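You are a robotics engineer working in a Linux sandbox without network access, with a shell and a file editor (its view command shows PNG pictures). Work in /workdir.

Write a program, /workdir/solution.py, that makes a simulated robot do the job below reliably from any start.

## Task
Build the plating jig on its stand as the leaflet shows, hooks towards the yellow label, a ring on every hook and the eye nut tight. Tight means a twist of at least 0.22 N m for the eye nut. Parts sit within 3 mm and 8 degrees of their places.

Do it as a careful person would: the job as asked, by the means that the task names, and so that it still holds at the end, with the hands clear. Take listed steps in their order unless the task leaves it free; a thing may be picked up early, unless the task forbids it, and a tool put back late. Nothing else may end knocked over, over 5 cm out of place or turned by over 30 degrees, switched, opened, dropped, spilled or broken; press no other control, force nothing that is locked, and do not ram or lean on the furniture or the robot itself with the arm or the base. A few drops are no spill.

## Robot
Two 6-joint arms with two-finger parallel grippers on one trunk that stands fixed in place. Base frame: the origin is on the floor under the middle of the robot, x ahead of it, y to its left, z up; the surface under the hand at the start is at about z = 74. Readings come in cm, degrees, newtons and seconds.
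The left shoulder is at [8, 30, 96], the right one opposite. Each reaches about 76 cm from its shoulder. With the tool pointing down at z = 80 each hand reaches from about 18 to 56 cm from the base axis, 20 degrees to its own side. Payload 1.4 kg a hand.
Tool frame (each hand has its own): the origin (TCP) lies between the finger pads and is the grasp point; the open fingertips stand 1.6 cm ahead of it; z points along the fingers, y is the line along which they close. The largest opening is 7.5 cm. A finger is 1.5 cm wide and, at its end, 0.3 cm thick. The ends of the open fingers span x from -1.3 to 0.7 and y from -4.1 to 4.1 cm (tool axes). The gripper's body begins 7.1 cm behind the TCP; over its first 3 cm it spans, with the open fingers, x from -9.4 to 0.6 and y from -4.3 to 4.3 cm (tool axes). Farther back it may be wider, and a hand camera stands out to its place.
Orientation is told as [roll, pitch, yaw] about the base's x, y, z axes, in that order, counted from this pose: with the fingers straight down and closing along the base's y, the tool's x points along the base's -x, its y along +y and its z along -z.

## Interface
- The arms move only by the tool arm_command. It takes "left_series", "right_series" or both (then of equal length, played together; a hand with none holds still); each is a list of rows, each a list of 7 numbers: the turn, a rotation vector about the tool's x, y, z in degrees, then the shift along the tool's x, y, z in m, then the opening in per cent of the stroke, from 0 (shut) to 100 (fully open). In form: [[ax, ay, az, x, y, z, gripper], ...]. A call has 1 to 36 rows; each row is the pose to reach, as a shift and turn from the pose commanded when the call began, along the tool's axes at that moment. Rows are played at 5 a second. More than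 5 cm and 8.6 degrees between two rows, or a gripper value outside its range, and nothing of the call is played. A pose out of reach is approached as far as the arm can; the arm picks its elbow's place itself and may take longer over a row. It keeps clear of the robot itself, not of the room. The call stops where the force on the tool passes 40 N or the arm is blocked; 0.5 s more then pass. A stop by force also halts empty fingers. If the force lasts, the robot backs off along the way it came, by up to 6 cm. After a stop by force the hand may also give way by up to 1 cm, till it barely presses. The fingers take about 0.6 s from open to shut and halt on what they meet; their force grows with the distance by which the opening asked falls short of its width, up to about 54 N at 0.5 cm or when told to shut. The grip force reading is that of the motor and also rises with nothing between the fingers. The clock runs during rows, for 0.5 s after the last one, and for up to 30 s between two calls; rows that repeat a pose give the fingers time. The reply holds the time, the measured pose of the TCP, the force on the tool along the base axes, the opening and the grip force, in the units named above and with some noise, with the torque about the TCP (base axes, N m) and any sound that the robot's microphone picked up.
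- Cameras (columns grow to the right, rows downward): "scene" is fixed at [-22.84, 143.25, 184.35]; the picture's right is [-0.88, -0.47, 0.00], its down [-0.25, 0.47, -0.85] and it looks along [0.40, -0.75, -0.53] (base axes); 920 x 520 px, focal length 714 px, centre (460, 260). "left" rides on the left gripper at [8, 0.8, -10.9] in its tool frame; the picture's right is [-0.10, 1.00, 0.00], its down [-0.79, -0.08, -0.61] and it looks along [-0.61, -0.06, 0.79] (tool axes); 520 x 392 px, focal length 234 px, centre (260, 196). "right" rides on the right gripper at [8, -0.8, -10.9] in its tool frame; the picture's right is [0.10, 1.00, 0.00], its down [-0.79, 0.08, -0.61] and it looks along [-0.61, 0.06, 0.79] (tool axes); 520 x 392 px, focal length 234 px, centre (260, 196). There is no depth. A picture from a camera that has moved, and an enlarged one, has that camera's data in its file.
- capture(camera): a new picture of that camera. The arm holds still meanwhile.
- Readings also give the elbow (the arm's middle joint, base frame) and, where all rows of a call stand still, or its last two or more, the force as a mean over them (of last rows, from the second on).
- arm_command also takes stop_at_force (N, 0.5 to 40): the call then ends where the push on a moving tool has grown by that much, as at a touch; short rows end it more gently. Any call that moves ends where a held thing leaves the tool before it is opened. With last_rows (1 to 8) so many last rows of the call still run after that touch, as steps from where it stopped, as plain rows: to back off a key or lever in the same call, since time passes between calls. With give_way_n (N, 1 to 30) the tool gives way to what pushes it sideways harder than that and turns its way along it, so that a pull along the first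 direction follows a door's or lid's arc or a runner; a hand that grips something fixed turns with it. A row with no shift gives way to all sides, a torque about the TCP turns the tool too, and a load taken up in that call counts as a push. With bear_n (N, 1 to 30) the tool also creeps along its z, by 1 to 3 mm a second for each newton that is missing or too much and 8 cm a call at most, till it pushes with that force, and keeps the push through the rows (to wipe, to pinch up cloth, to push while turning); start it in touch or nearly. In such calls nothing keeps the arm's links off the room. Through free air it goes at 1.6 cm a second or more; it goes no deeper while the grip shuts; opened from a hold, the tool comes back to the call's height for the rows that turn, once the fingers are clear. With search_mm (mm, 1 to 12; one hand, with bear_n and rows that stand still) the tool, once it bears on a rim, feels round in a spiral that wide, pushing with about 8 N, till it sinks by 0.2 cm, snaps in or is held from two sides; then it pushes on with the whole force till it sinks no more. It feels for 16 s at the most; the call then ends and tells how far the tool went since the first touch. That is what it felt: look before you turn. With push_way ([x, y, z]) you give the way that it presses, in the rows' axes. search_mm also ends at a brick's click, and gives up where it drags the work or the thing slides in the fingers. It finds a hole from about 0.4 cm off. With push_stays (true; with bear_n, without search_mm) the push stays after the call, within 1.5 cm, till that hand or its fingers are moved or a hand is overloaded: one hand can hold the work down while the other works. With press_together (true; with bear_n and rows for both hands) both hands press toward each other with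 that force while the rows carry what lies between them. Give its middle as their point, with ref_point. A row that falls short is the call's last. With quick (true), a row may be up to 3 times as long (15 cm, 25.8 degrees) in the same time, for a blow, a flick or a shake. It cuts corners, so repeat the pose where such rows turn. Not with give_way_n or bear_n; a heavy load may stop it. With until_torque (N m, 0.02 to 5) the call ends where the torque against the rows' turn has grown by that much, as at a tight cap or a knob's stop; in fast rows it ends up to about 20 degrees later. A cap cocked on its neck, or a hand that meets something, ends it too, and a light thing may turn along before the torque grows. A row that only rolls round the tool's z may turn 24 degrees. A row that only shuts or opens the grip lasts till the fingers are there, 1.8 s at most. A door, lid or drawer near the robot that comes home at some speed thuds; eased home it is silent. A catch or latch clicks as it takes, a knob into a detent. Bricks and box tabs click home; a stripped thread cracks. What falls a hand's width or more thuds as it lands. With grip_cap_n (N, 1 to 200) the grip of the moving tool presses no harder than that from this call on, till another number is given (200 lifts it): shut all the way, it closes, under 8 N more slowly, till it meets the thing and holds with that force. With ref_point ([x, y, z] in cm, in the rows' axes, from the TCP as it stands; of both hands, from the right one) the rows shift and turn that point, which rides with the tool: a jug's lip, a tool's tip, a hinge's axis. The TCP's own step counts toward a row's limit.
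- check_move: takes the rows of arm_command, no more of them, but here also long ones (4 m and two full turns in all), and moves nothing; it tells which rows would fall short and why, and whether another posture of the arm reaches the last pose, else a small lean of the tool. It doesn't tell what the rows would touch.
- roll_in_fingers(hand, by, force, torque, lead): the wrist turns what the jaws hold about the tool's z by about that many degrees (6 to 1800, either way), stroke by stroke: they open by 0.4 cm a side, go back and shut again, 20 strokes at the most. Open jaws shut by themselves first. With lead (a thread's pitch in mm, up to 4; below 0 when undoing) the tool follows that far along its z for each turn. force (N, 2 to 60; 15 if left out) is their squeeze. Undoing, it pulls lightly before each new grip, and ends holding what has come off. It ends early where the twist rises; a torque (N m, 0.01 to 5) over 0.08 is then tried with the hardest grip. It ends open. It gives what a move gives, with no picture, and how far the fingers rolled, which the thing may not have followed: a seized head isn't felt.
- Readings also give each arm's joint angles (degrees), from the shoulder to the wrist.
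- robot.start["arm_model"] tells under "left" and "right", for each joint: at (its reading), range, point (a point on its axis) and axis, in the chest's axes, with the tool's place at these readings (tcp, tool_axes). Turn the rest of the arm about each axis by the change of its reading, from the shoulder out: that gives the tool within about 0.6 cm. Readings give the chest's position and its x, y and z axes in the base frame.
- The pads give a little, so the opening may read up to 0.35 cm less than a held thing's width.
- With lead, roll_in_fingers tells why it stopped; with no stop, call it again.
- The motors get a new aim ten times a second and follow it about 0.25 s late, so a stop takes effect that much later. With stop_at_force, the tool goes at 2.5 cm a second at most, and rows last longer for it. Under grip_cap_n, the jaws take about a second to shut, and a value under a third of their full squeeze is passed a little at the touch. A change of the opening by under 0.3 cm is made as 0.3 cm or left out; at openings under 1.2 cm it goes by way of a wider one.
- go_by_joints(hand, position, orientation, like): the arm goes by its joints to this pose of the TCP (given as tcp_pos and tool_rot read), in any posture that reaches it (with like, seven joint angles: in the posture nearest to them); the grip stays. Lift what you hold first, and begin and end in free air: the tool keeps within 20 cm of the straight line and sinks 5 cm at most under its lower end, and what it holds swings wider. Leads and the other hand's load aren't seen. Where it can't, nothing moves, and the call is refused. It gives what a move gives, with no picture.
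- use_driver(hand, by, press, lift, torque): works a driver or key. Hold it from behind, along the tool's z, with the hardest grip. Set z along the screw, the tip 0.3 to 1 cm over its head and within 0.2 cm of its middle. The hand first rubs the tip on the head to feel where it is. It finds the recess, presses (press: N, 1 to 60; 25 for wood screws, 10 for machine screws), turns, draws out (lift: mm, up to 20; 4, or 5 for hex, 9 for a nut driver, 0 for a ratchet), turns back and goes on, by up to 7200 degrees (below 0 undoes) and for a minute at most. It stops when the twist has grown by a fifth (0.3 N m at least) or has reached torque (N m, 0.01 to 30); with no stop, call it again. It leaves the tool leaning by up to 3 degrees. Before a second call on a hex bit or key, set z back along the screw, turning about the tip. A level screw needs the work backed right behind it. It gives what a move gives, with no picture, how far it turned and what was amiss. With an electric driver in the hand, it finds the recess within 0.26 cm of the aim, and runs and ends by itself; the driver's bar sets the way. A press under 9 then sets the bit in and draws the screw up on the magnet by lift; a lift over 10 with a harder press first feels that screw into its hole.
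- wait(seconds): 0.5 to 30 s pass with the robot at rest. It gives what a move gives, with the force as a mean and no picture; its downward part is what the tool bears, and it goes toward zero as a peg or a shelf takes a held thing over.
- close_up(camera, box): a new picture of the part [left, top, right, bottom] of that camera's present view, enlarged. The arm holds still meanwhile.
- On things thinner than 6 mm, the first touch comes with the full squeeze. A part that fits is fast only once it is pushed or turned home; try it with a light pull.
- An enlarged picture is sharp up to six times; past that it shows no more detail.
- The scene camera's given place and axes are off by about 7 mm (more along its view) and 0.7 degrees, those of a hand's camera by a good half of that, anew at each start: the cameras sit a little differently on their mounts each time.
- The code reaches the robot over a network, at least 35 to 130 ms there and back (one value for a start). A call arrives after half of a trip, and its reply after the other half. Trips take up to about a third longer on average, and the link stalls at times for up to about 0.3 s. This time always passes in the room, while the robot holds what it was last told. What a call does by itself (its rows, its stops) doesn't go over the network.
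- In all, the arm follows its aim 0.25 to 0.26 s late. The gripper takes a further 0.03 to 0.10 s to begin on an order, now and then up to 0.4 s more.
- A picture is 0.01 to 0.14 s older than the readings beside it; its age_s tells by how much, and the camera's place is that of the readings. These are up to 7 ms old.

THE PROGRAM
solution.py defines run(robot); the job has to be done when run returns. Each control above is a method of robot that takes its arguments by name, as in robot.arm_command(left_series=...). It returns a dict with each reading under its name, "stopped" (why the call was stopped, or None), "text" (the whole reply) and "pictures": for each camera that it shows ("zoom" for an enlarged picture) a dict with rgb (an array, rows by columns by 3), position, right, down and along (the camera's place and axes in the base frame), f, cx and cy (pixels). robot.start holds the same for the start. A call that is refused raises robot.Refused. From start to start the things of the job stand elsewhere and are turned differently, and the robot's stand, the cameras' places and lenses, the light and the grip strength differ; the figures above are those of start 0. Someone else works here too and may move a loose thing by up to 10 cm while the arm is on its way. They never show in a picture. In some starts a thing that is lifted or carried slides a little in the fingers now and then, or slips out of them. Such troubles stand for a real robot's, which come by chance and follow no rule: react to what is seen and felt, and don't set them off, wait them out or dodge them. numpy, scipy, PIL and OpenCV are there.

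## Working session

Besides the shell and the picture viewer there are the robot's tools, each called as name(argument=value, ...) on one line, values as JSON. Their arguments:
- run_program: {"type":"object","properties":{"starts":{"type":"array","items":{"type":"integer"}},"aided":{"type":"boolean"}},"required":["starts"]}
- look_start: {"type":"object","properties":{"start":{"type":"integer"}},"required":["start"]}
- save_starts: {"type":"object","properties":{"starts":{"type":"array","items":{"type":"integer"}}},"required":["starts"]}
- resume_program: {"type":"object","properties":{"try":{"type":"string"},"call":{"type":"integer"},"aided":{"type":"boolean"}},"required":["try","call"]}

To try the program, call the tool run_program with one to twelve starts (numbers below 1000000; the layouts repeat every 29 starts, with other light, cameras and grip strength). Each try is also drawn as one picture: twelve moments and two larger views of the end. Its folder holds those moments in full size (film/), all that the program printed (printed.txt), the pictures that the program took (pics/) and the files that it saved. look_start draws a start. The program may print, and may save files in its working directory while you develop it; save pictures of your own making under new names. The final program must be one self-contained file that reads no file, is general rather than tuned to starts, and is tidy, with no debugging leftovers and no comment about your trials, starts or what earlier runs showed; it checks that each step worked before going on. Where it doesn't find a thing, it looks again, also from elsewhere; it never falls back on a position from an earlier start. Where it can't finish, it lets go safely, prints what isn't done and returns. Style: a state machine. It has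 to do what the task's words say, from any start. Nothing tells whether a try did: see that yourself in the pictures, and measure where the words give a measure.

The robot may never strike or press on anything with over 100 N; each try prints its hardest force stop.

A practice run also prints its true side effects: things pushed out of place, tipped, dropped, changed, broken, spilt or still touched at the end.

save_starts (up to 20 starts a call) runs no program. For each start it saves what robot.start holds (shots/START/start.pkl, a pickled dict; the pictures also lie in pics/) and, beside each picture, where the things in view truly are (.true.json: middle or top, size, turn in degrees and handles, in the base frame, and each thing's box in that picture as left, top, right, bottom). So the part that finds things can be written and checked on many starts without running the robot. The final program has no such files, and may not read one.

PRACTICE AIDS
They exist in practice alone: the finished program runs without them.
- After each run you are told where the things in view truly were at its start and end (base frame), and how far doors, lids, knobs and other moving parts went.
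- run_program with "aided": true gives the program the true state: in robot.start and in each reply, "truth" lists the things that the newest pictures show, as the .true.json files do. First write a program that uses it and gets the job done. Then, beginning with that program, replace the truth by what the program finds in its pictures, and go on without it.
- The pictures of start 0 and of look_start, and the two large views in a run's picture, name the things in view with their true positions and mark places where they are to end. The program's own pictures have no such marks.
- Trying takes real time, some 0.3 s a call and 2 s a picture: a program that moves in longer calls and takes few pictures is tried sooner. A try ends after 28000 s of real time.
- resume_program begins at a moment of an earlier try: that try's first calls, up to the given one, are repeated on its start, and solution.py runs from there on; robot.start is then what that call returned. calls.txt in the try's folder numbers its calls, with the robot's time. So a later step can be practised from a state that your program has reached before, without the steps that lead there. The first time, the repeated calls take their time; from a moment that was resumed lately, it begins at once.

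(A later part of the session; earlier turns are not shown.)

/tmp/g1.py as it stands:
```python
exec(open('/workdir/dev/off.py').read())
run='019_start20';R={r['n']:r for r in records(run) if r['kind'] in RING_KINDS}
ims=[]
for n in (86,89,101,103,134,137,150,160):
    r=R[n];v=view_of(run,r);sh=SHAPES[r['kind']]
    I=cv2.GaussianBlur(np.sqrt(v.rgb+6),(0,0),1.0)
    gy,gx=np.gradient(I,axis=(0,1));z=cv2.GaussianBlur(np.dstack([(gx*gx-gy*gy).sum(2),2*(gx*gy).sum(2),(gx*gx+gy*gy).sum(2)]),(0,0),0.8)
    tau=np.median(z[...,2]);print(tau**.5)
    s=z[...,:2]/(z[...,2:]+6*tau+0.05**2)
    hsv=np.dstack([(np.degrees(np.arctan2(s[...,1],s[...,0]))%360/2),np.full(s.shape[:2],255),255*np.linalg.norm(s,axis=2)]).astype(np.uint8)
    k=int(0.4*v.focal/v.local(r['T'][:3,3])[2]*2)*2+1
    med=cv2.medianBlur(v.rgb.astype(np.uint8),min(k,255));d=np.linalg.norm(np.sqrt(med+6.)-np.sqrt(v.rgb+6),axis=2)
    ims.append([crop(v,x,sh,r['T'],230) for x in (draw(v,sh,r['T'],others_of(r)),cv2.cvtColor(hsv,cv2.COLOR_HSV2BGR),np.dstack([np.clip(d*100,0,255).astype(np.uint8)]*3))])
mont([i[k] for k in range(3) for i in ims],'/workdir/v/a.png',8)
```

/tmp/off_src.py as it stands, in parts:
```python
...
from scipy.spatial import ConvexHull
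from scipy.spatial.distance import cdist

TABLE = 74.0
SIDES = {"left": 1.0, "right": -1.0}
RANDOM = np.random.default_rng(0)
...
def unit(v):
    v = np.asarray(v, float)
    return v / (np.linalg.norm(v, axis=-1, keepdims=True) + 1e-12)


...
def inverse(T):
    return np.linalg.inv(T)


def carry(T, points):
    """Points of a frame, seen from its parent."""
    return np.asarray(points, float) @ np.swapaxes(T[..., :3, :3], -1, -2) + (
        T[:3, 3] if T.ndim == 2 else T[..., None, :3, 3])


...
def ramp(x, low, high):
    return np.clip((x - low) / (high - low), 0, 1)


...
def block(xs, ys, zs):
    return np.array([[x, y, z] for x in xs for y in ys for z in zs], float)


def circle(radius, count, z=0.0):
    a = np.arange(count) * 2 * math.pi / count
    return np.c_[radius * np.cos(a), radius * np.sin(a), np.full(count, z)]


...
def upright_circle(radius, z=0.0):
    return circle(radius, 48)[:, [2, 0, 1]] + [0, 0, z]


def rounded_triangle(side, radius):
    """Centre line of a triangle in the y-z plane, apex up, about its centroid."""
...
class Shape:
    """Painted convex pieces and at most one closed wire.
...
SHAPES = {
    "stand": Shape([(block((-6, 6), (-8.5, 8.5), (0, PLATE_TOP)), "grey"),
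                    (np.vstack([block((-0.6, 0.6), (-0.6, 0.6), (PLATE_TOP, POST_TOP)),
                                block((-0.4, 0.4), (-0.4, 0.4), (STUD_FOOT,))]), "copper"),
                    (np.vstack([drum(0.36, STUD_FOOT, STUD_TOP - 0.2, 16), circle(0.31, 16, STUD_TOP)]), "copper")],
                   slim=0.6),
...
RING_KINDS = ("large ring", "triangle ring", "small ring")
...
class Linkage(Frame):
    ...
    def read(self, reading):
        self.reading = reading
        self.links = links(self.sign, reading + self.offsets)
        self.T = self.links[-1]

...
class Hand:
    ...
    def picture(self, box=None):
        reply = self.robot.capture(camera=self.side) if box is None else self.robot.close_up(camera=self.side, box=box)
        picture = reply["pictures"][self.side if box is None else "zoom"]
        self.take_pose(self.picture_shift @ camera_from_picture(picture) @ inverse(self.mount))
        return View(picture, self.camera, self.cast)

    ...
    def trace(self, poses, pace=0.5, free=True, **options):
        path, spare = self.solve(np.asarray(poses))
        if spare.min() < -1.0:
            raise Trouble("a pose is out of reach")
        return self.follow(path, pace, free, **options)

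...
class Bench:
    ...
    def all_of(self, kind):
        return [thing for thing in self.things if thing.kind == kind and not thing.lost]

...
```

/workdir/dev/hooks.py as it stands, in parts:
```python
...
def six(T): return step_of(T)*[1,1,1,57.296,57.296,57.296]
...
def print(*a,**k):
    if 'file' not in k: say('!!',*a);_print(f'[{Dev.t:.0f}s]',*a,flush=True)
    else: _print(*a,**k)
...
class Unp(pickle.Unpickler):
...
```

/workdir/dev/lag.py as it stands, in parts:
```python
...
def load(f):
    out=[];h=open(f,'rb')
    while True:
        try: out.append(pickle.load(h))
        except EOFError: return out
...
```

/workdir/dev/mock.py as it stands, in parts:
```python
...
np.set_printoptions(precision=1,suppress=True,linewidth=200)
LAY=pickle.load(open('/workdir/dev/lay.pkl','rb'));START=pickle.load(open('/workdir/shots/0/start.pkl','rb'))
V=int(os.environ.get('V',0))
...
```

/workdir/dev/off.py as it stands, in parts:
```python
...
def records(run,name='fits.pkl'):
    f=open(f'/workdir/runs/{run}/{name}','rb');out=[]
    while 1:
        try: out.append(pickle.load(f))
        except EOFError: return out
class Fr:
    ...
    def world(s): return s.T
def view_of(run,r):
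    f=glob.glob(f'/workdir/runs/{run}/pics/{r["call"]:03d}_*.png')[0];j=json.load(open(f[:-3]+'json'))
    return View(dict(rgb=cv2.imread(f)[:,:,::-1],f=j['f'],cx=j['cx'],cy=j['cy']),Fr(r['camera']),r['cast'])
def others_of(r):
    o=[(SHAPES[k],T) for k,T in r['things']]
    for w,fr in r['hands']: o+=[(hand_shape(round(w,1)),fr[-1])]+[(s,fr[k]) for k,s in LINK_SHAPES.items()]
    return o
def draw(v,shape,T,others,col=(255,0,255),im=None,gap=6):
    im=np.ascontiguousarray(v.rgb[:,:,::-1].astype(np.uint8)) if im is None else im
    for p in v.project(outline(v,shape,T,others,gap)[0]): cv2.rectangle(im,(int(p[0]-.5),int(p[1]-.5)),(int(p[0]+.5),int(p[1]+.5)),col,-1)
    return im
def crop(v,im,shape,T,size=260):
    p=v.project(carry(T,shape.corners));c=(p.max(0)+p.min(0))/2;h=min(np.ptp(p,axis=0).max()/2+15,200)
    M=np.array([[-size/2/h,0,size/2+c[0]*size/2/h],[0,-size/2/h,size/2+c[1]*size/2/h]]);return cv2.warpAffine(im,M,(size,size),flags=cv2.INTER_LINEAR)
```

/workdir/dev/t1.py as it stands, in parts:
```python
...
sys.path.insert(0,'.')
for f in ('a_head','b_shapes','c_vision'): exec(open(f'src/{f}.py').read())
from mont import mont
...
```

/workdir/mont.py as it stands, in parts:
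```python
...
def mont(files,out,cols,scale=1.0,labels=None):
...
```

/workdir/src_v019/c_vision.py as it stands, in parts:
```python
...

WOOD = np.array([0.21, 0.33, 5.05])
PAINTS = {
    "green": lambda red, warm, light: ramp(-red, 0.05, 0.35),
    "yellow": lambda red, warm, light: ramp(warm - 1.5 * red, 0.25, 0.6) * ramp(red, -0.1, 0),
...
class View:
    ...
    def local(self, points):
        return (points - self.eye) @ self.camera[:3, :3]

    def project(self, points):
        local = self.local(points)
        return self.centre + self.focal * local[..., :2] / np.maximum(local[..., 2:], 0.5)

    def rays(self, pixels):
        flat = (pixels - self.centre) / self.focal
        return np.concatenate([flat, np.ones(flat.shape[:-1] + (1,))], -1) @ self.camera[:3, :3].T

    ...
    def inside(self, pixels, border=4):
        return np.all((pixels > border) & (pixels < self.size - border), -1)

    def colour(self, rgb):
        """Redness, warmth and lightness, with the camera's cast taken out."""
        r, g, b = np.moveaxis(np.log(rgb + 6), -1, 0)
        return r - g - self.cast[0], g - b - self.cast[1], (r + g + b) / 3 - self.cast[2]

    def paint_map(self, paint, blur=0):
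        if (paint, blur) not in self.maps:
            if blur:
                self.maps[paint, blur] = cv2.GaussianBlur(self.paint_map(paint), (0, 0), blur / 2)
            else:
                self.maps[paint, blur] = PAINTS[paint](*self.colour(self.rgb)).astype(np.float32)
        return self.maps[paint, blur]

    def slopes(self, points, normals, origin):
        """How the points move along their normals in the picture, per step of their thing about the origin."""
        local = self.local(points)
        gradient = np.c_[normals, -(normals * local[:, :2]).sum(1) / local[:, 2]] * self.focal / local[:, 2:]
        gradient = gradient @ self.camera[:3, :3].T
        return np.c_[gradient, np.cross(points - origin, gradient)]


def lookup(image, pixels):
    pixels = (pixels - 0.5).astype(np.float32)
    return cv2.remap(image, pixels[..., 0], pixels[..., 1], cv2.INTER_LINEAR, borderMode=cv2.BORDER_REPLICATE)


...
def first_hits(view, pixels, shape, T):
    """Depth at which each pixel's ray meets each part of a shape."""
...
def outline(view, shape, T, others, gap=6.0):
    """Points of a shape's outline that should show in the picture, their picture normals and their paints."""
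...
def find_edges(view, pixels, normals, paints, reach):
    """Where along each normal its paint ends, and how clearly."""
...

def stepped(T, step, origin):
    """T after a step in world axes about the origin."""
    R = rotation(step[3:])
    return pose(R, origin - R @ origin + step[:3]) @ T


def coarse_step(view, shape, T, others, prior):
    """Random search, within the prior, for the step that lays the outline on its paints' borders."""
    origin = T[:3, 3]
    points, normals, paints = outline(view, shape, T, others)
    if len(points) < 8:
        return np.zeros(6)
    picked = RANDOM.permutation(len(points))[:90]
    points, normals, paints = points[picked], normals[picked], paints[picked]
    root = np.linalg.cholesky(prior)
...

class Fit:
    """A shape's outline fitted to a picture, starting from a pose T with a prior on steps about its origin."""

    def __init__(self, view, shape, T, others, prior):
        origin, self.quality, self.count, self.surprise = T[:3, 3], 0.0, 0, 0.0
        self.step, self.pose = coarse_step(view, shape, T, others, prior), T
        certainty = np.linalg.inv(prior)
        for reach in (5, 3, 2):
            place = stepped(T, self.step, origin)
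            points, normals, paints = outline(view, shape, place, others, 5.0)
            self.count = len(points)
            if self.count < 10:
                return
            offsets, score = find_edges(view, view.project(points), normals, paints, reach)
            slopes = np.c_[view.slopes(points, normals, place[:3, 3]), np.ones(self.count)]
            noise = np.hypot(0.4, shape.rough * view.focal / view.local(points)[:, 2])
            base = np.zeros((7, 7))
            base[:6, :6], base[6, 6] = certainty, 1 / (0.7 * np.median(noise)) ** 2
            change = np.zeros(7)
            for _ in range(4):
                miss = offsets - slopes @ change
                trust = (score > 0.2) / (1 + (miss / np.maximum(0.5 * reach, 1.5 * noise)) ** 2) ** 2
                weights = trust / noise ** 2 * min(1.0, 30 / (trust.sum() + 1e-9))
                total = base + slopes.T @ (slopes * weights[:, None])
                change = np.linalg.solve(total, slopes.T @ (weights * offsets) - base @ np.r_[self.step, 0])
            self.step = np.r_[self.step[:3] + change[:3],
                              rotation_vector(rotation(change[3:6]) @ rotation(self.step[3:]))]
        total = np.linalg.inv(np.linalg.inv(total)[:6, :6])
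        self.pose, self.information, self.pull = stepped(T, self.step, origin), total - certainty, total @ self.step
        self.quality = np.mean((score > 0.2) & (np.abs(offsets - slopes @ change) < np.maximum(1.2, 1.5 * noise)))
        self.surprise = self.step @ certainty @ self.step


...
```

View /workdir/v/a.png

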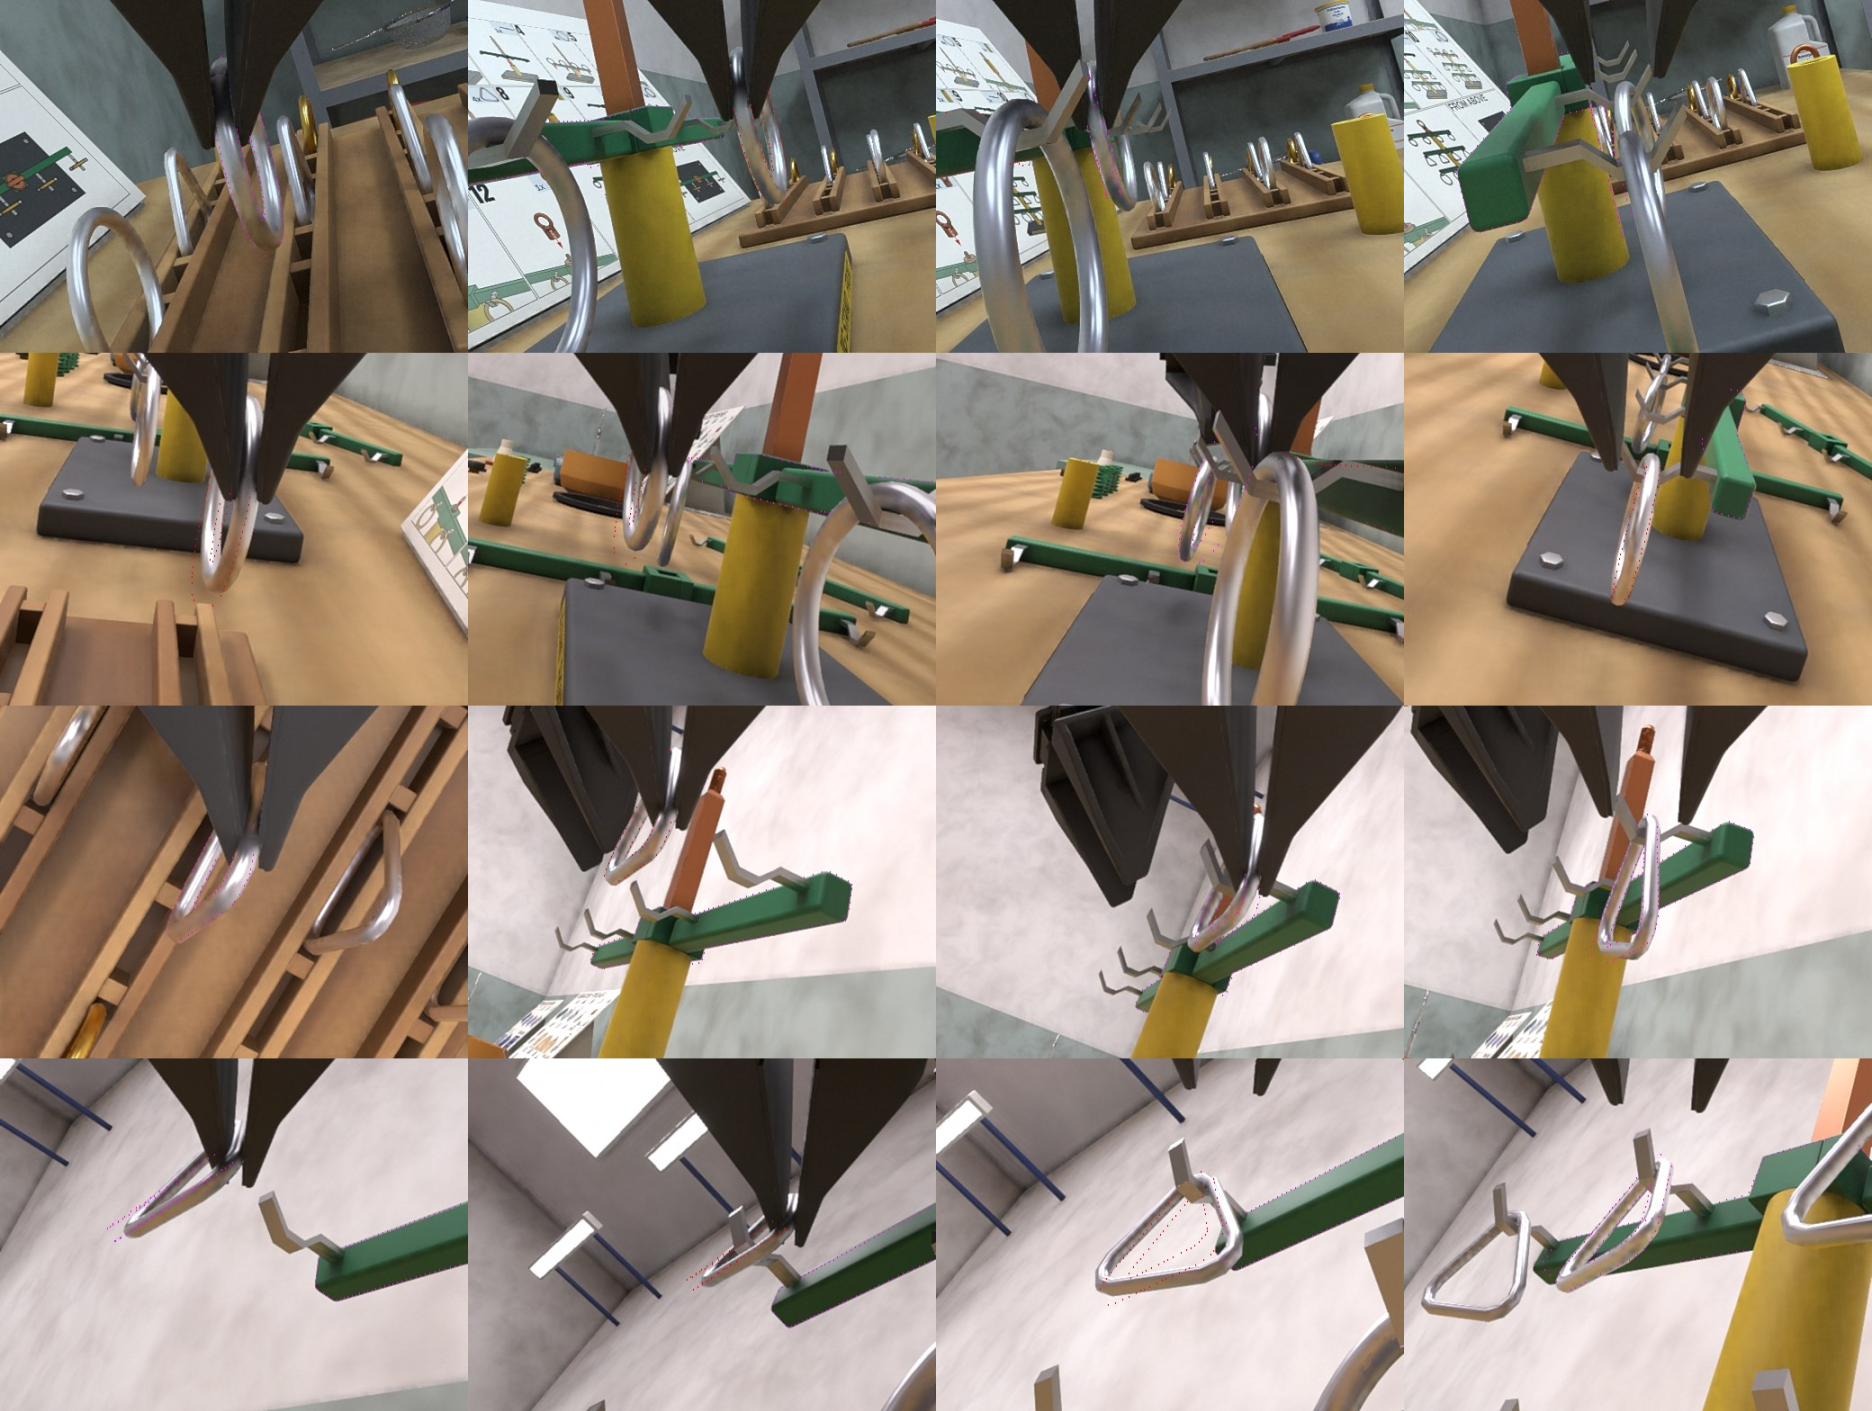

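```bash
cd /workdir; ls runs/019_start20/pics/*.png | wc -l; ls runs/019_start20/pics/*.png | tail -2;  ls runs/019_start20/pics/*.png | head -8; sed -i 's/{r\["call"\]:03d}/{r["n"]:03d}/' dev/off.py; python /tmp/g1.py
```

```text
171
runs/019_start20/pics/423_zoom.png
runs/019_start20/pics/430_zoom.png
runs/019_start20/pics/000_left.png
runs/019_start20/pics/000_right.png
runs/019_start20/pics/000_scene.png
runs/019_start20/pics/008_left.png
runs/019_start20/pics/009_zoom.png
runs/019_start20/pics/010_zoom.png
runs/019_start20/pics/011_zoom.png
runs/019_start20/pics/012_zoom.png
0.110124685Traceback (most recent call last):
  File "/tmp/g1.py", line 5, in <module>
    r=R[n];v=view_of(run,r);sh=SHAPES[r['kind']]
             ~~~~~~~^^^^^^^
  File "<string>", line 15, in view_of
IndexError: list index out of range
```

```bash
cd /workdir; python - <<'E'
s=open('dev/off.py').read()
s=s.replace('''glob.glob(f'/workdir/runs/{run}/pics/{r["n"]:03d}_*.png')[0]''','''sorted(glob.glob(f'/workdir/runs/{run}/pics/*.png'),key=lambda f:int(os.path.basename(f).split('_')[0]))[r['n']+2]''')
open('dev/off.py','w').write(s)
E
python /tmp/g1.py
```

```text
0.12755091
0.12515946
0.092928834
0.1069402
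0.10132394
0.060963046
0.039083105
0.06487121
```

View /workdir/v/a.png

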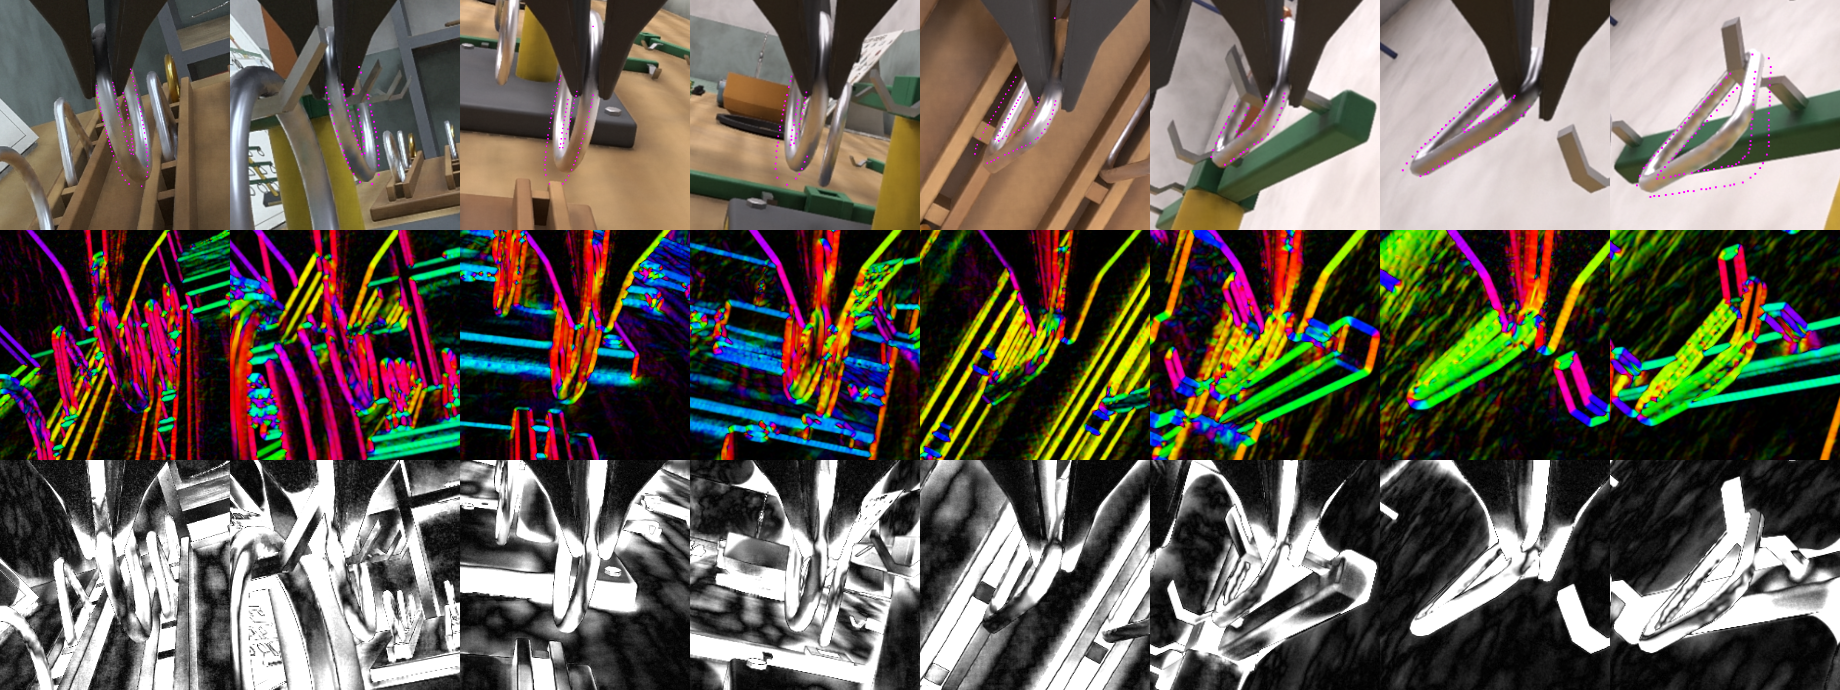

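```bash
cd /workdir; cat > /tmp/p1.py <<'E'
import sys;sys.path.insert(0,'/workdir/dev');from ed import sub
sub('a_head','from scipy.spatial.distance import cdist\n','from scipy.spatial.distance import cdist\nfrom scipy.spatial.transform import Rotation\n')
sub('c_vision','''    def slopes(self, points''','''    def edge_maps(self):
        """Sharp edges of any colour: their strength, their direction, and the distance to them by direction."""
        if "edges" not in self.maps:
            down, right = np.gradient(cv2.GaussianBlur(np.sqrt(self.rgb + 6), (0, 0), 0.8), axis=(0, 1))
            slope = np.sqrt((down ** 2 + right ** 2).sum(2))
            angle = np.arctan2(2 * (down * right).sum(2), (right ** 2 - down ** 2).sum(2)) / 2
            grid, across = np.dstack(np.indices(slope.shape)[::-1]) + 0.5, np.dstack([np.cos(angle), np.sin(angle)])
            beside = [[lookup(slope, grid + k * way * across) for way in (1, -1)] for k in (1, 3)]
            strength = (slope - np.mean(beside[1], 0)) / (0.025 + 0.6 * np.percentile(slope, 30))
            crest = (slope >= np.max(beside[0], 0)) & (strength > 1) & (slope > 1.3 * np.min(beside[1], 0))
            distances = [cv2.distanceTransform(np.uint8(~(crest & (np.cos(2 * (angle - way)) > 0.84))), cv2.DIST_L2, 3)
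                         for way in np.arange(DIRECTIONS) * math.pi / DIRECTIONS]
            self.maps["edges"] = strength, angle, np.array(distances)
        return self.maps["edges"]

    def edge_distance(self, pixels, normals):
        """Distance in pixels to the nearest sharp edge that has about this normal."""
        way = np.round(np.arctan2(normals[..., 1], normals[..., 0]) * DIRECTIONS / math.pi).astype(int) % DIRECTIONS
        column, row = np.moveaxis(np.clip(pixels, 0, self.size - 1).astype(int), -1, 0)
        return self.edge_maps()[2][way, row, column]

    def slopes(self, points''')
sub('c_vision','''WOOD = np.array([0.21, 0.33, 5.05])
''','''WOOD = np.array([0.21, 0.33, 5.05])
SHINY, DIRECTIONS = ("steel", "brass"), 16
''')
s=open('/workdir/src/c_vision.py').read()
a=s.index('def coarse_step');b=s.index('class Fit:')
s=s[:a]+'''def paint_rater(view, points, normals, paints, origin):
    """Rates steps of an outline by the paint inside it against the paint outside."""
    def rate(steps, scale):
        pixels = view.project(points + steps[:, None, :3] + np.cross(steps[:, None, 3:], points - origin))
        score = np.zeros(len(steps))
        for paint in set(paints):
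            image, k = view.paint_map(paint, 2 ** int(math.log2(scale))), paints == paint
            inner, outer = (lookup(image, pixels[:, k] + sign * scale * normals[k]) for sign in (-1, 1))
            score += (inner - outer).sum(1) / len(points)
        return score
    return rate


def wire_rater(view, shape, T, others):
    """Rates steps of a shiny wire by the sharp edges along both its sides, and a little by its paint."""
    line, thickness, paint = shape.wire
    line = line @ T[:3, :3].T
    grid = block(*(np.arange(3.0, size, 6) for size in view.size), (0,))[:, :2]
    near = np.linalg.norm(np.cross(unit(view.rays(grid)), T[:3, 3] - view.eye), axis=1) < shape.radius
    nearest = np.full(len(grid), 1e3)
    for other, place in others:
        nearest[near] = np.minimum(nearest[near], first_hits(view, grid[near], other, place).min(1))
    nearest = cv2.erode(nearest.reshape(-1, len(set(grid[:, 1]))).T.astype(np.float32), np.ones((2, 2)))

    def rate(steps, scale):
        points = line @ np.swapaxes(Rotation.from_rotvec(steps[:, 3:]).as_matrix(), 1, 2) + steps[:, None, :3] + T[:3, 3]
        pixels, depth = view.project(points), view.local(points)[..., 2]
        along = np.roll(pixels, 1, 1) - np.roll(pixels, -1, 1)
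        normals, half = unit(along)[..., ::-1] * [-1, 1], (thickness * view.focal / np.maximum(depth, 2))[..., None]
        weights, image, score = np.sqrt(np.linalg.norm(along, axis=2)), view.paint_map(paint, 2), 0
        for side in (normals, -normals):
            rim = pixels + half * side
            fits = 1 / (1 + (view.edge_distance(rim, normals) / scale) ** 2)
            fits += 0.3 * (lookup(image, pixels + 0.5 * half * side) - lookup(image, rim + (1.5 + scale) * side))
            shown = view.inside(rim) & (lookup(nearest, rim / 6) > depth - 0.3)
            score += (np.where(shown, fits, 0.55) * weights).sum(1) / weights.sum(1)
        return score
    return rate


def coarse_step(view, shape, T, others, prior):
    """Random search, within the prior, for the step that lays the outline on its borders in the picture."""
    origin = T[:3, 3]
    points, normals, paints = outline(view, shape, T, others)
    if len(points) < 8:
        return np.zeros(6)
    picked = RANDOM.permutation(len(points))[:90]
    points, normals, paints = points[picked], normals[picked], paints[picked]
    root = np.linalg.cholesky(prior)
    slopes = view.slopes(points, normals, origin) @ root
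    stiffness = slopes.T @ slopes / len(points)
    doubt = math.sqrt(np.trace(stiffness))
    if doubt < 1.0:
        return np.zeros(6)
    slim = shape.slim * view.focal / np.median(view.local(points)[:, 2])
    scale, kept = max(min(doubt / 1.5, slim), 1.5), 12
    if shape.pieces:
        rate = paint_rater(view, points, normals, paints, origin)
    else:
        rate, scale, kept = wire_rater(view, shape, T, others), min(scale, 4.0), 30
    tries = RANDOM.normal(size=(int(np.clip(400 * doubt / scale, 400, 2000)), 6)) * 1.3
    tries[0] = 0
    for _ in range(4 + int(math.log2(scale))):
        best = tries[np.argsort(0.008 * (tries ** 2).sum(1) - rate(tries @ root.T, scale))[:kept]]
        jitter = np.linalg.cholesky(np.linalg.inv(3 * np.eye(6) + stiffness / (0.7 * scale) ** 2))
        tries = np.vstack([best, np.repeat(best, 20, 0) + RANDOM.normal(size=(20 * kept, 6)) @ jitter.T])
        scale = max(scale * 0.6, 1.5)
    return root @ best[0]


'''+s[b:]
s=s.replace('''def stepped(T, step''','''def find_sharp_edges(view, pixels, normals, reach):
    """Where along each normal a sharp edge crosses it, and how clearly; for metal, which mirrors any colour."""
    strength, angle, _ = view.edge_maps()
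    offsets, rows = np.arange(-reach - 1, reach + 2.0), np.arange(len(pixels))
    line, tangents = pixels[:, None] + offsets[:, None] * normals[:, None], normals[:, None, ::-1] * [-1, 1]
    facing = np.arctan2(normals[:, 1:], normals[:, :1])
    profile = sum(lookup(strength, line + k * tangents) for k in (-1.5, 0, 1.5)) / 3
    square = lookup(np.cos(2 * angle), line) * np.cos(2 * facing) + lookup(np.sin(2 * angle), line) * np.sin(2 * facing)
    before, here, after = profile[:, :-2], profile[:, 1:-1], profile[:, 2:]
    score = ramp(here, 0.3, 3.0) * ramp(square[:, 1:-1], 0.5, 0.8) * (here >= np.maximum(before, after))
    best = np.argmax(score * (1 - 0.6 * (offsets[1:-1] / (reach + 1)) ** 2), 1)
    peak = (after - before) / np.maximum(2 * (2 * here - before - after), 1e-6)
    return offsets[best + 1] + np.clip(peak[rows, best], -0.5, 0.5), score[rows, best]


def stepped(T, step''')
s=s.replace('''            offsets, score = find_edges(view, view.project(points), normals, paints, reach)
''','''            offsets, score = (find_edges(view, view.project(points), normals, paints, reach) if shape.pieces else
                              find_sharp_edges(view, view.project(points), normals, min(reach, 3)))
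''')
open('/workdir/src/c_vision.py','w').write(s)
E
python /tmp/p1.py; cat > /tmp/g2.py <<'E'
exec(open('/workdir/dev/off.py').read())
run=sys.argv[1];mode=sys.argv[2];share=float(sys.argv[3]);ims=[];labs=[];qs=[];t0=time.time()
for r in records(run):
    if r['kind'] not in RING_KINDS: continue
    st='held' if r['held'] else 'hung' if r['T'][2,3]>79 else 'rack'
    if st not in mode: continue
    v=view_of(run,r);sh=SHAPES[r['kind']];o=others_of(r);T=r['T'];B=np.kron(np.eye(2),T[:3,:3])
    f=Fit(v,sh,T,o,r['prior']+share**2*B@r['slack']@B.T);qs.append(f.quality)
    ims.append(crop(v,draw(v,sh,f.pose,o),sh,f.pose,230));labs.append(f"{r['n']} q{f.quality:.2f} s{f.surprise:.0f}")
print(len(ims),np.mean(qs),(time.time()-t0)/len(ims))
mont(ims[:48],'/workdir/v/a.png',8,1,labs)
E
python /tmp/g2.py 019_start20 heldhung 0.7
```

```text
34 0.770607606937636 0.23581105821272907
```

View /workdir/v/a.png

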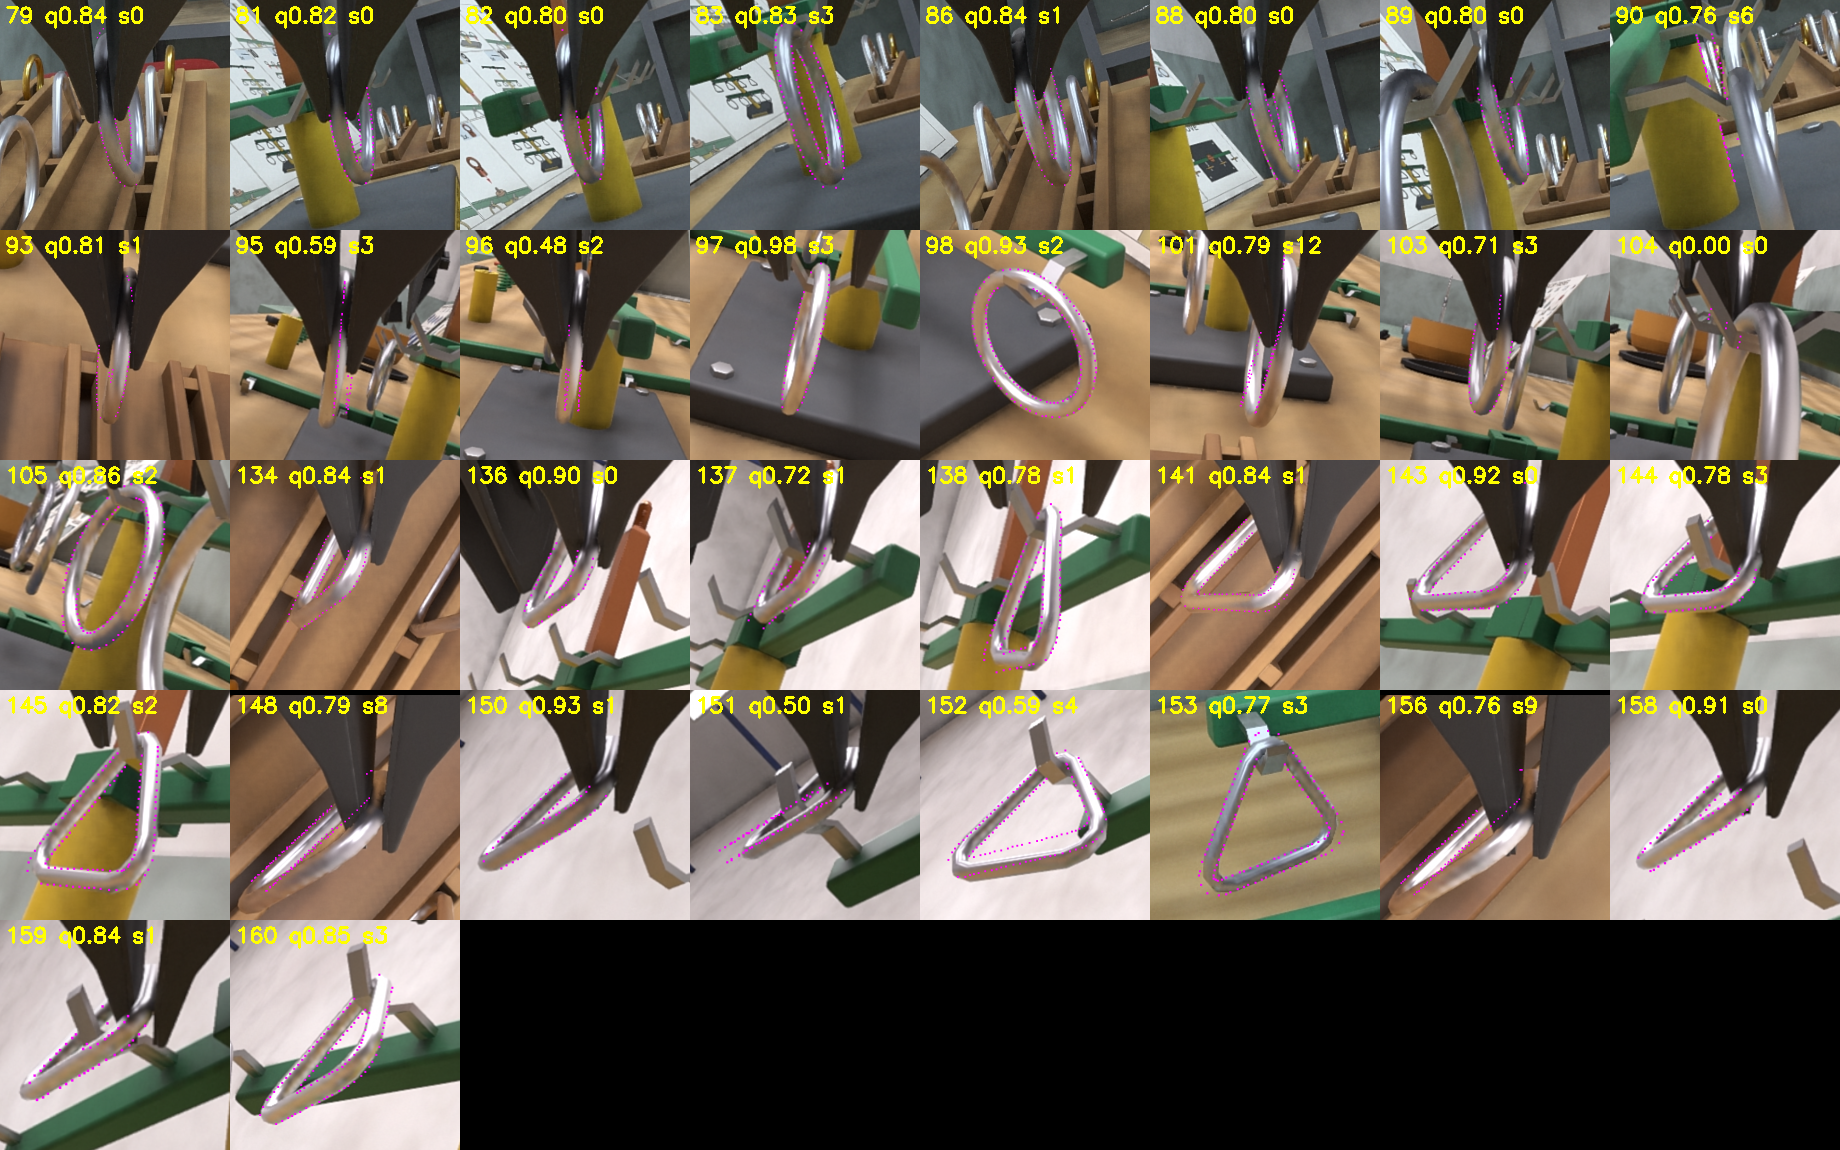

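```bash
cd /workdir; cat > /tmp/g3.py <<'E'
exec(open('/workdir/dev/off.py').read())
ims=[]
for run,n in (('019_start20',153),('019_start0',102),('019_start0',111),('019_start20',145)):
  r=[r for r in records(run) if r['n']==n and r['kind'] in RING_KINDS][0]
  v=view_of(run,r);sh=SHAPES[r['kind']];o=others_of(r);T=r['T'];B=np.kron(np.eye(2),T[:3,:3])
  f=Fit(v,sh,T,o,r['prior']+B@r['slack']@B.T)
  g=np.dstack(np.meshgrid(np.linspace(3,-3,480),np.linspace(3.2,-2.8,480)));P=carry(f.pose,np.dstack([0*g[...,0],g]))
  im=np.ascontiguousarray(lookup(v.rgb,v.project(P))[:,:,::-1].astype(np.uint8))
  for p in sh.wire[0]: cv2.circle(im,(int((3-p[1])*80),int((3.2-p[2])*80)),2,(255,0,255),-1)
  ims.append(im)
mont(ims,'/workdir/v/a.png',4)
E
python /tmp/g3.py; python - <<'E'
import json,glob
for t in json.load(open(glob.glob('/workdir/shots/0/pics/*right*.true.json')[0]))['things'] if 0 else []: pass
j=json.load(open(glob.glob('/workdir/shots/0/pics/*scene*.true.json')[0]))
L=j if isinstance(j,list) else j[list(j)[0]]
seen=set()
for t in L:
    if t['name'] not in seen: seen.add(t['name']);print({k:v for k,v in t.items() if k!='box'})
E
```

```text
Traceback (most recent call last):
  File "<stdin>", line 6, in <module>
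TypeError: 'float' object is not iterable
```

View /workdir/v/a.png

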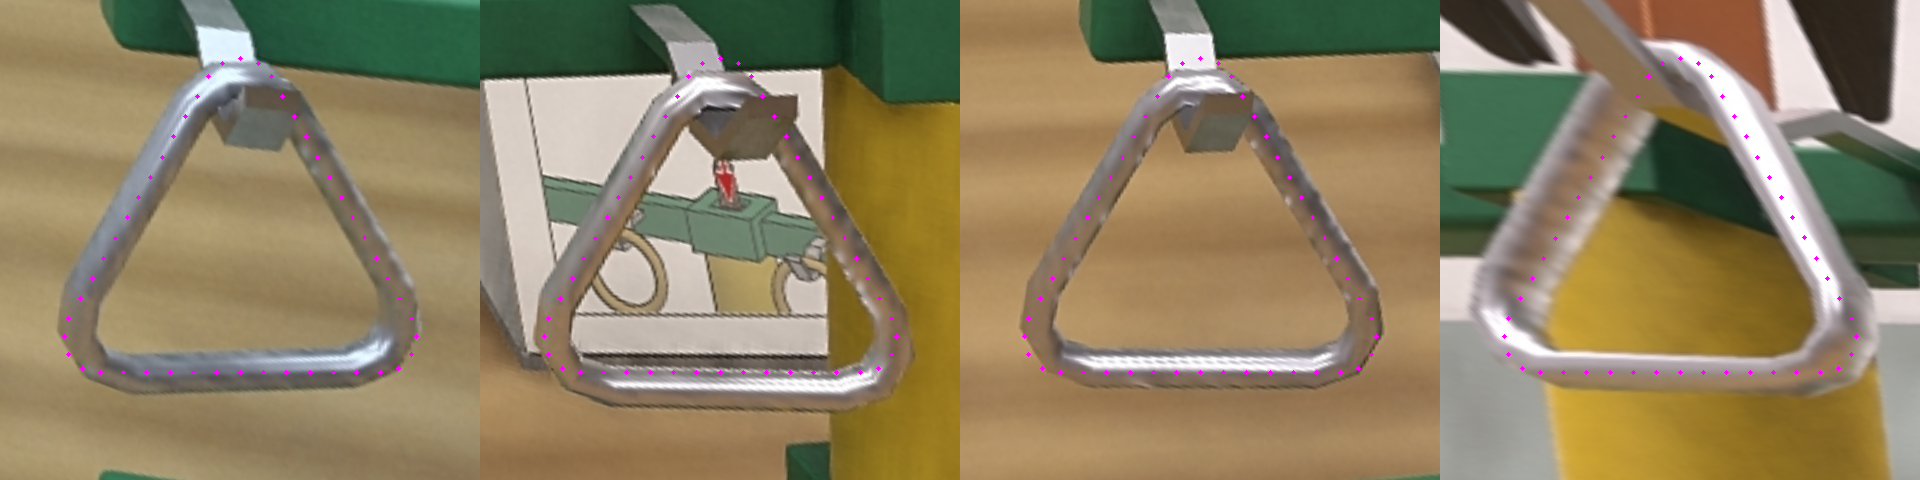

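```bash
cd /workdir; python - <<'E'
import json,glob
j=json.load(open(glob.glob('/workdir/shots/0/pics/*scene*.true.json')[0]))
L=[v for v in j.values() if isinstance(v,list)][0]
seen=set()
for t in L:
    n=t.get('name')
    if n not in seen: seen.add(n);print({k:v for k,v in t.items() if 'box' not in k})
E
```

```text
{'name': 'spacer tube', 'centre': [46.6, 21.9, 77.0], 'size': [2.8, 2.7, 6.0], 'yaw': 49.0, 'tilt': 0, 'foot_top_z': [74.0, 80.0]}
{'name': 'hook bar', 'centre': [36.0, 34.7, 74.8], 'size': [26.0, 5.1, 1.6], 'yaw': -101.0, 'tilt': 0, 'foot_top_z': [74.0, 75.6]}
{'name': 'large ring', 'centre': [46.4, -13.7, 77.4], 'size': [4.9, 0.5, 4.9], 'yaw': -90.0, 'tilt': 4, 'foot_top_z': [74.9, 79.8]}
{'name': 'triangle ring', 'centre': [46.2, -21.5, 77.1], 'size': [4.8, 0.4, 4.3], 'yaw': -90.0, 'tilt': 1, 'foot_top_z': [74.9, 79.3]}
{'name': 'small ring', 'centre': [46.0, -29.3, 76.7], 'size': [3.5, 0.4, 3.5], 'yaw': -90.0, 'tilt': 5, 'foot_top_z': [74.9, 78.5]}
```

```bash
cd /workdir; cat > /tmp/g4.py <<'E'
exec(open('/workdir/dev/off.py').read())
kind=sys.argv[1];D=[]
for run in('019_start20','019_start0','019_start23'):
  for r in records(run):
    if r['kind']!=kind or r['held']: continue
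    v=view_of(run,r);o=others_of(r);T=r['T'];B=np.kron(np.eye(2),T[:3,:3]);P=r['prior']+B@r['slack']@B.T
    f=Fit(v,SHAPES[kind],T,o,P)
    if f.quality>0.75: D.append((v,o,f.pose,P))
D=D[-14:];print(len(D))
cs=coarse_step
def test(sh):
    q=[]
    for v,o,T,P in D:
        globals()['coarse_step']=lambda *a:np.zeros(6)
        T=Fit(v,sh,T,o,P).pose;T=Fit(v,sh,T,o,P).pose
        p,n,_=outline(v,sh,T,o,4);off,sc=find_sharp_edges(v,v.project(p),n,3);q.append((np.mean((sc>0.2)*np.exp(-off**2/2)),np.median(off[sc>0.2]*v.local(p)[sc>0.2,2]/v.focal)))
    return np.mean(q,0)
if kind[0]=='t':
    for r in(.5,.6,.7,.8,.9):
        print(r,[np.round(test(Shape(wire=(rounded_triangle(4.8-2*r-2*t,r),t,'steel'),slim=.2,rough=.03))*100) for t in(.2,.22,.24)])
else:
    R=2.45 if kind[0]=='l' else 1.75
    print([np.round(test(Shape(wire=(upright_circle(R-t),t,'steel'),slim=.2,rough=.03))*100) for t in(.18,.2,.22,.24,.26)])
E
export OMP_NUM_THREADS=1; (python /tmp/g4.py 'large ring'; python /tmp/g4.py 'small ring') > /tmp/o2 & python /tmp/g4.py 'triangle ring'; wait; cat /tmp/o2
```

```text
14
0.5 [array([59.,  0.]), array([60., -1.]), array([47., -2.])]
0.6 [array([62.,  0.]), array([62., -1.]), array([46., -2.])]
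0.7 [array([58., -0.]), array([63., -1.]), array([46., -2.])]
0.8 [array([54., -0.]), array([54., -1.]), array([45., -2.])]
0.9 [array([52.,  0.]), array([52., -1.]), array([44., -2.])]
14
[array([51.,  1.]), array([56.,  1.]), array([53.,  0.]), array([62., -0.]), array([63., -1.])]
10
[array([36.,  2.]), array([60.,  1.]), array([61., -1.]), array([46., -1.]), array([44., -1.])]
```

```bash
cd /workdir; cat > /tmp/g5.py <<'E'
exec(open('/workdir/dev/off.py').read())
exec(open('/workdir/dev/hooks.py').read())
for run in sys.argv[1:]:
    f=sorted(glob.glob(f'/workdir/runs/{run}/ck*.pkl'))[-1]
    b=Unp(open(f,'rb')).load()[0]
    print(run,six(b.bench.all_of('stand')[0].T))
    for be in b.berths:
        if be.thing is not None: print('  ',be.kind,six(inverse(be.rest)@be.thing.T),be.thing.world()[:3,3])
E
python /tmp/g5.py 019_start0 019_start20 019_start23
```

```text
[0s] 019_start0 [60.5   8.02 74.16 -0.16  0.17 -2.09]
[0s]    tube [-0.   -0.    0.03  0.23 -0.08  0.09] [60.51  8.03 78.59]
[0s]    bar [ 0.15 -0.07  0.05  0.12 -0.52  0.48] [60.67  7.97 81.62]
[0s]    large ring [  0.21  -0.    -0.01   0.02  -0.54 -10.72] [58.02 -3.96 80.02]
[0s]    large ring [ 0.08  0.01  0.04 -0.01  1.62 -1.98] [58.11  4.05 80.05]
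[0s]    large ring [ 0.11 -0.    0.06 -0.1  -0.35  0.81] [58.37 12.03 80.07]
[0s]    large ring [ 0.04 -0.01  0.08  0.01 -0.7   0.66] [58.52 20.02 80.08]
[0s]    tube [-0.    0.    0.03  0.23 -0.18  0.27] [60.54  8.05 86.19]
[0s]    bar [-0.05 -0.04 -0.01  0.97  2.65 -0.97] [60.5   8.02 89.15]
[0s]    triangle ring [-0.28 -0.04  0.06 -0.09  1.83  0.16] [56.97 -3.82 87.55]
[0s]    triangle ring [ 0.07 -0.02  0.    6.02 -3.02 10.44] [58.18 12.15 87.69]
[0s]    triangle ring [-0.01  0.01  0.   -1.56 -0.41 -3.4 ] [58.53 20.17 87.81]
[0s]    tube [-0.   -0.01  0.03  0.29 -0.18  0.02] [60.56  8.07 93.79]
[0s]    bar [ 0.07 -0.07 -0.01  0.65 -1.08  6.7 ] [60.64  8.02 96.76]
[0s]    small ring [0. 0. 0. 0. 0. 0.] [59.09 -4.14 95.7 ]
[0s]    small ring [  0.09  -0.01  -0.    -0.21  -2.81 -11.55] [58.55  3.84 95.76]
[0s] 019_start20 [59.55 13.47 74.07  0.04  0.27 -0.82]
[0s]    tube [ 0.01  0.    0.05  0.32 -0.12  0.1 ] [59.58 13.47 78.53]
[0s]    bar [ 0.09  0.02  0.22 -0.45 -0.24  2.46] [59.68 13.49 81.69]
[0s]    large ring [-0.04 -0.03 -0.01 -0.21  0.22 12.76] [57.45  1.38 80.18]
[0s]    large ring [ 0.    0.04  0.11 -0.04 -0.08  8.62] [57.26  9.44 80.25]
[0s]    large ring [ 0.8   0.   -0.01 -0.    0.06  3.07] [57.83 17.43 80.07]
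[0s]    large ring [ 0.   -0.02  0.13  0.03  0.52  0.72] [56.81 25.38 80.15]
[0s]    tube [ 0.    0.    0.06  0.24 -0.11 -0.18] [59.62 13.47 86.13]
[0s]    bar [ 0.05 -0.02 -0.18  1.58  3.    5.76] [59.67 13.44 88.89]
[0s]    triangle ring [-0.02 -0.02  0.05 -1.44 -0.66 -0.15] [58.06  1.29 87.07]
[0s]    triangle ring [-0.26 -0.02  0.08  0.29  1.68  0.97] [57.15  9.24 87.37]
[0s]    triangle ring [ -0.2   -0.     0.01  -1.07   2.27 -10.9 ] [56.52 17.23 87.55]
[0s]    triangle ring [ 0.03  0.01  0.01 -0.85 -0.97 15.8 ] [56.07 25.23 87.78]
[0s]    tube [-0.    0.    0.05  0.47 -0.04 -0.03] [59.65 13.46 93.73]
[0s] 019_start23 [53.85  9.78 74.08  0.    0.23 -0.1 ]
[0s]    tube [ 0.01  0.01  0.06  0.19  0.64 -0.15] [53.87  9.79 78.53]
[0s]    bar [ 0.15 -0.04  0.1   0.11 -1.29 -1.3 ] [54.03  9.74 81.58]
[0s]    large ring [ 0.08  0.    0.02  0.05  0.72 12.52] [51.31 -2.19 79.94]
[0s]    large ring [ 0.17  0.03  0.15 -0.02  0.91 -0.94] [51.6   5.83 80.09]
[0s]    large ring [ 0.18 -0.    0.01  0.03  0.76  2.36] [51.8  13.8  79.96]
[0s]    large ring [ 0.18  0.01 -0.    0.24 -3.29  8.3 ] [52.01 21.8  79.97]
[0s]    tube [-0.   -0.    0.06  0.22  0.55  0.09] [53.89  9.78 86.14]
[0s]    bar [ 0.01 -0.    0.01  0.05 -0.1   0.95] [53.92  9.78 89.09]
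```

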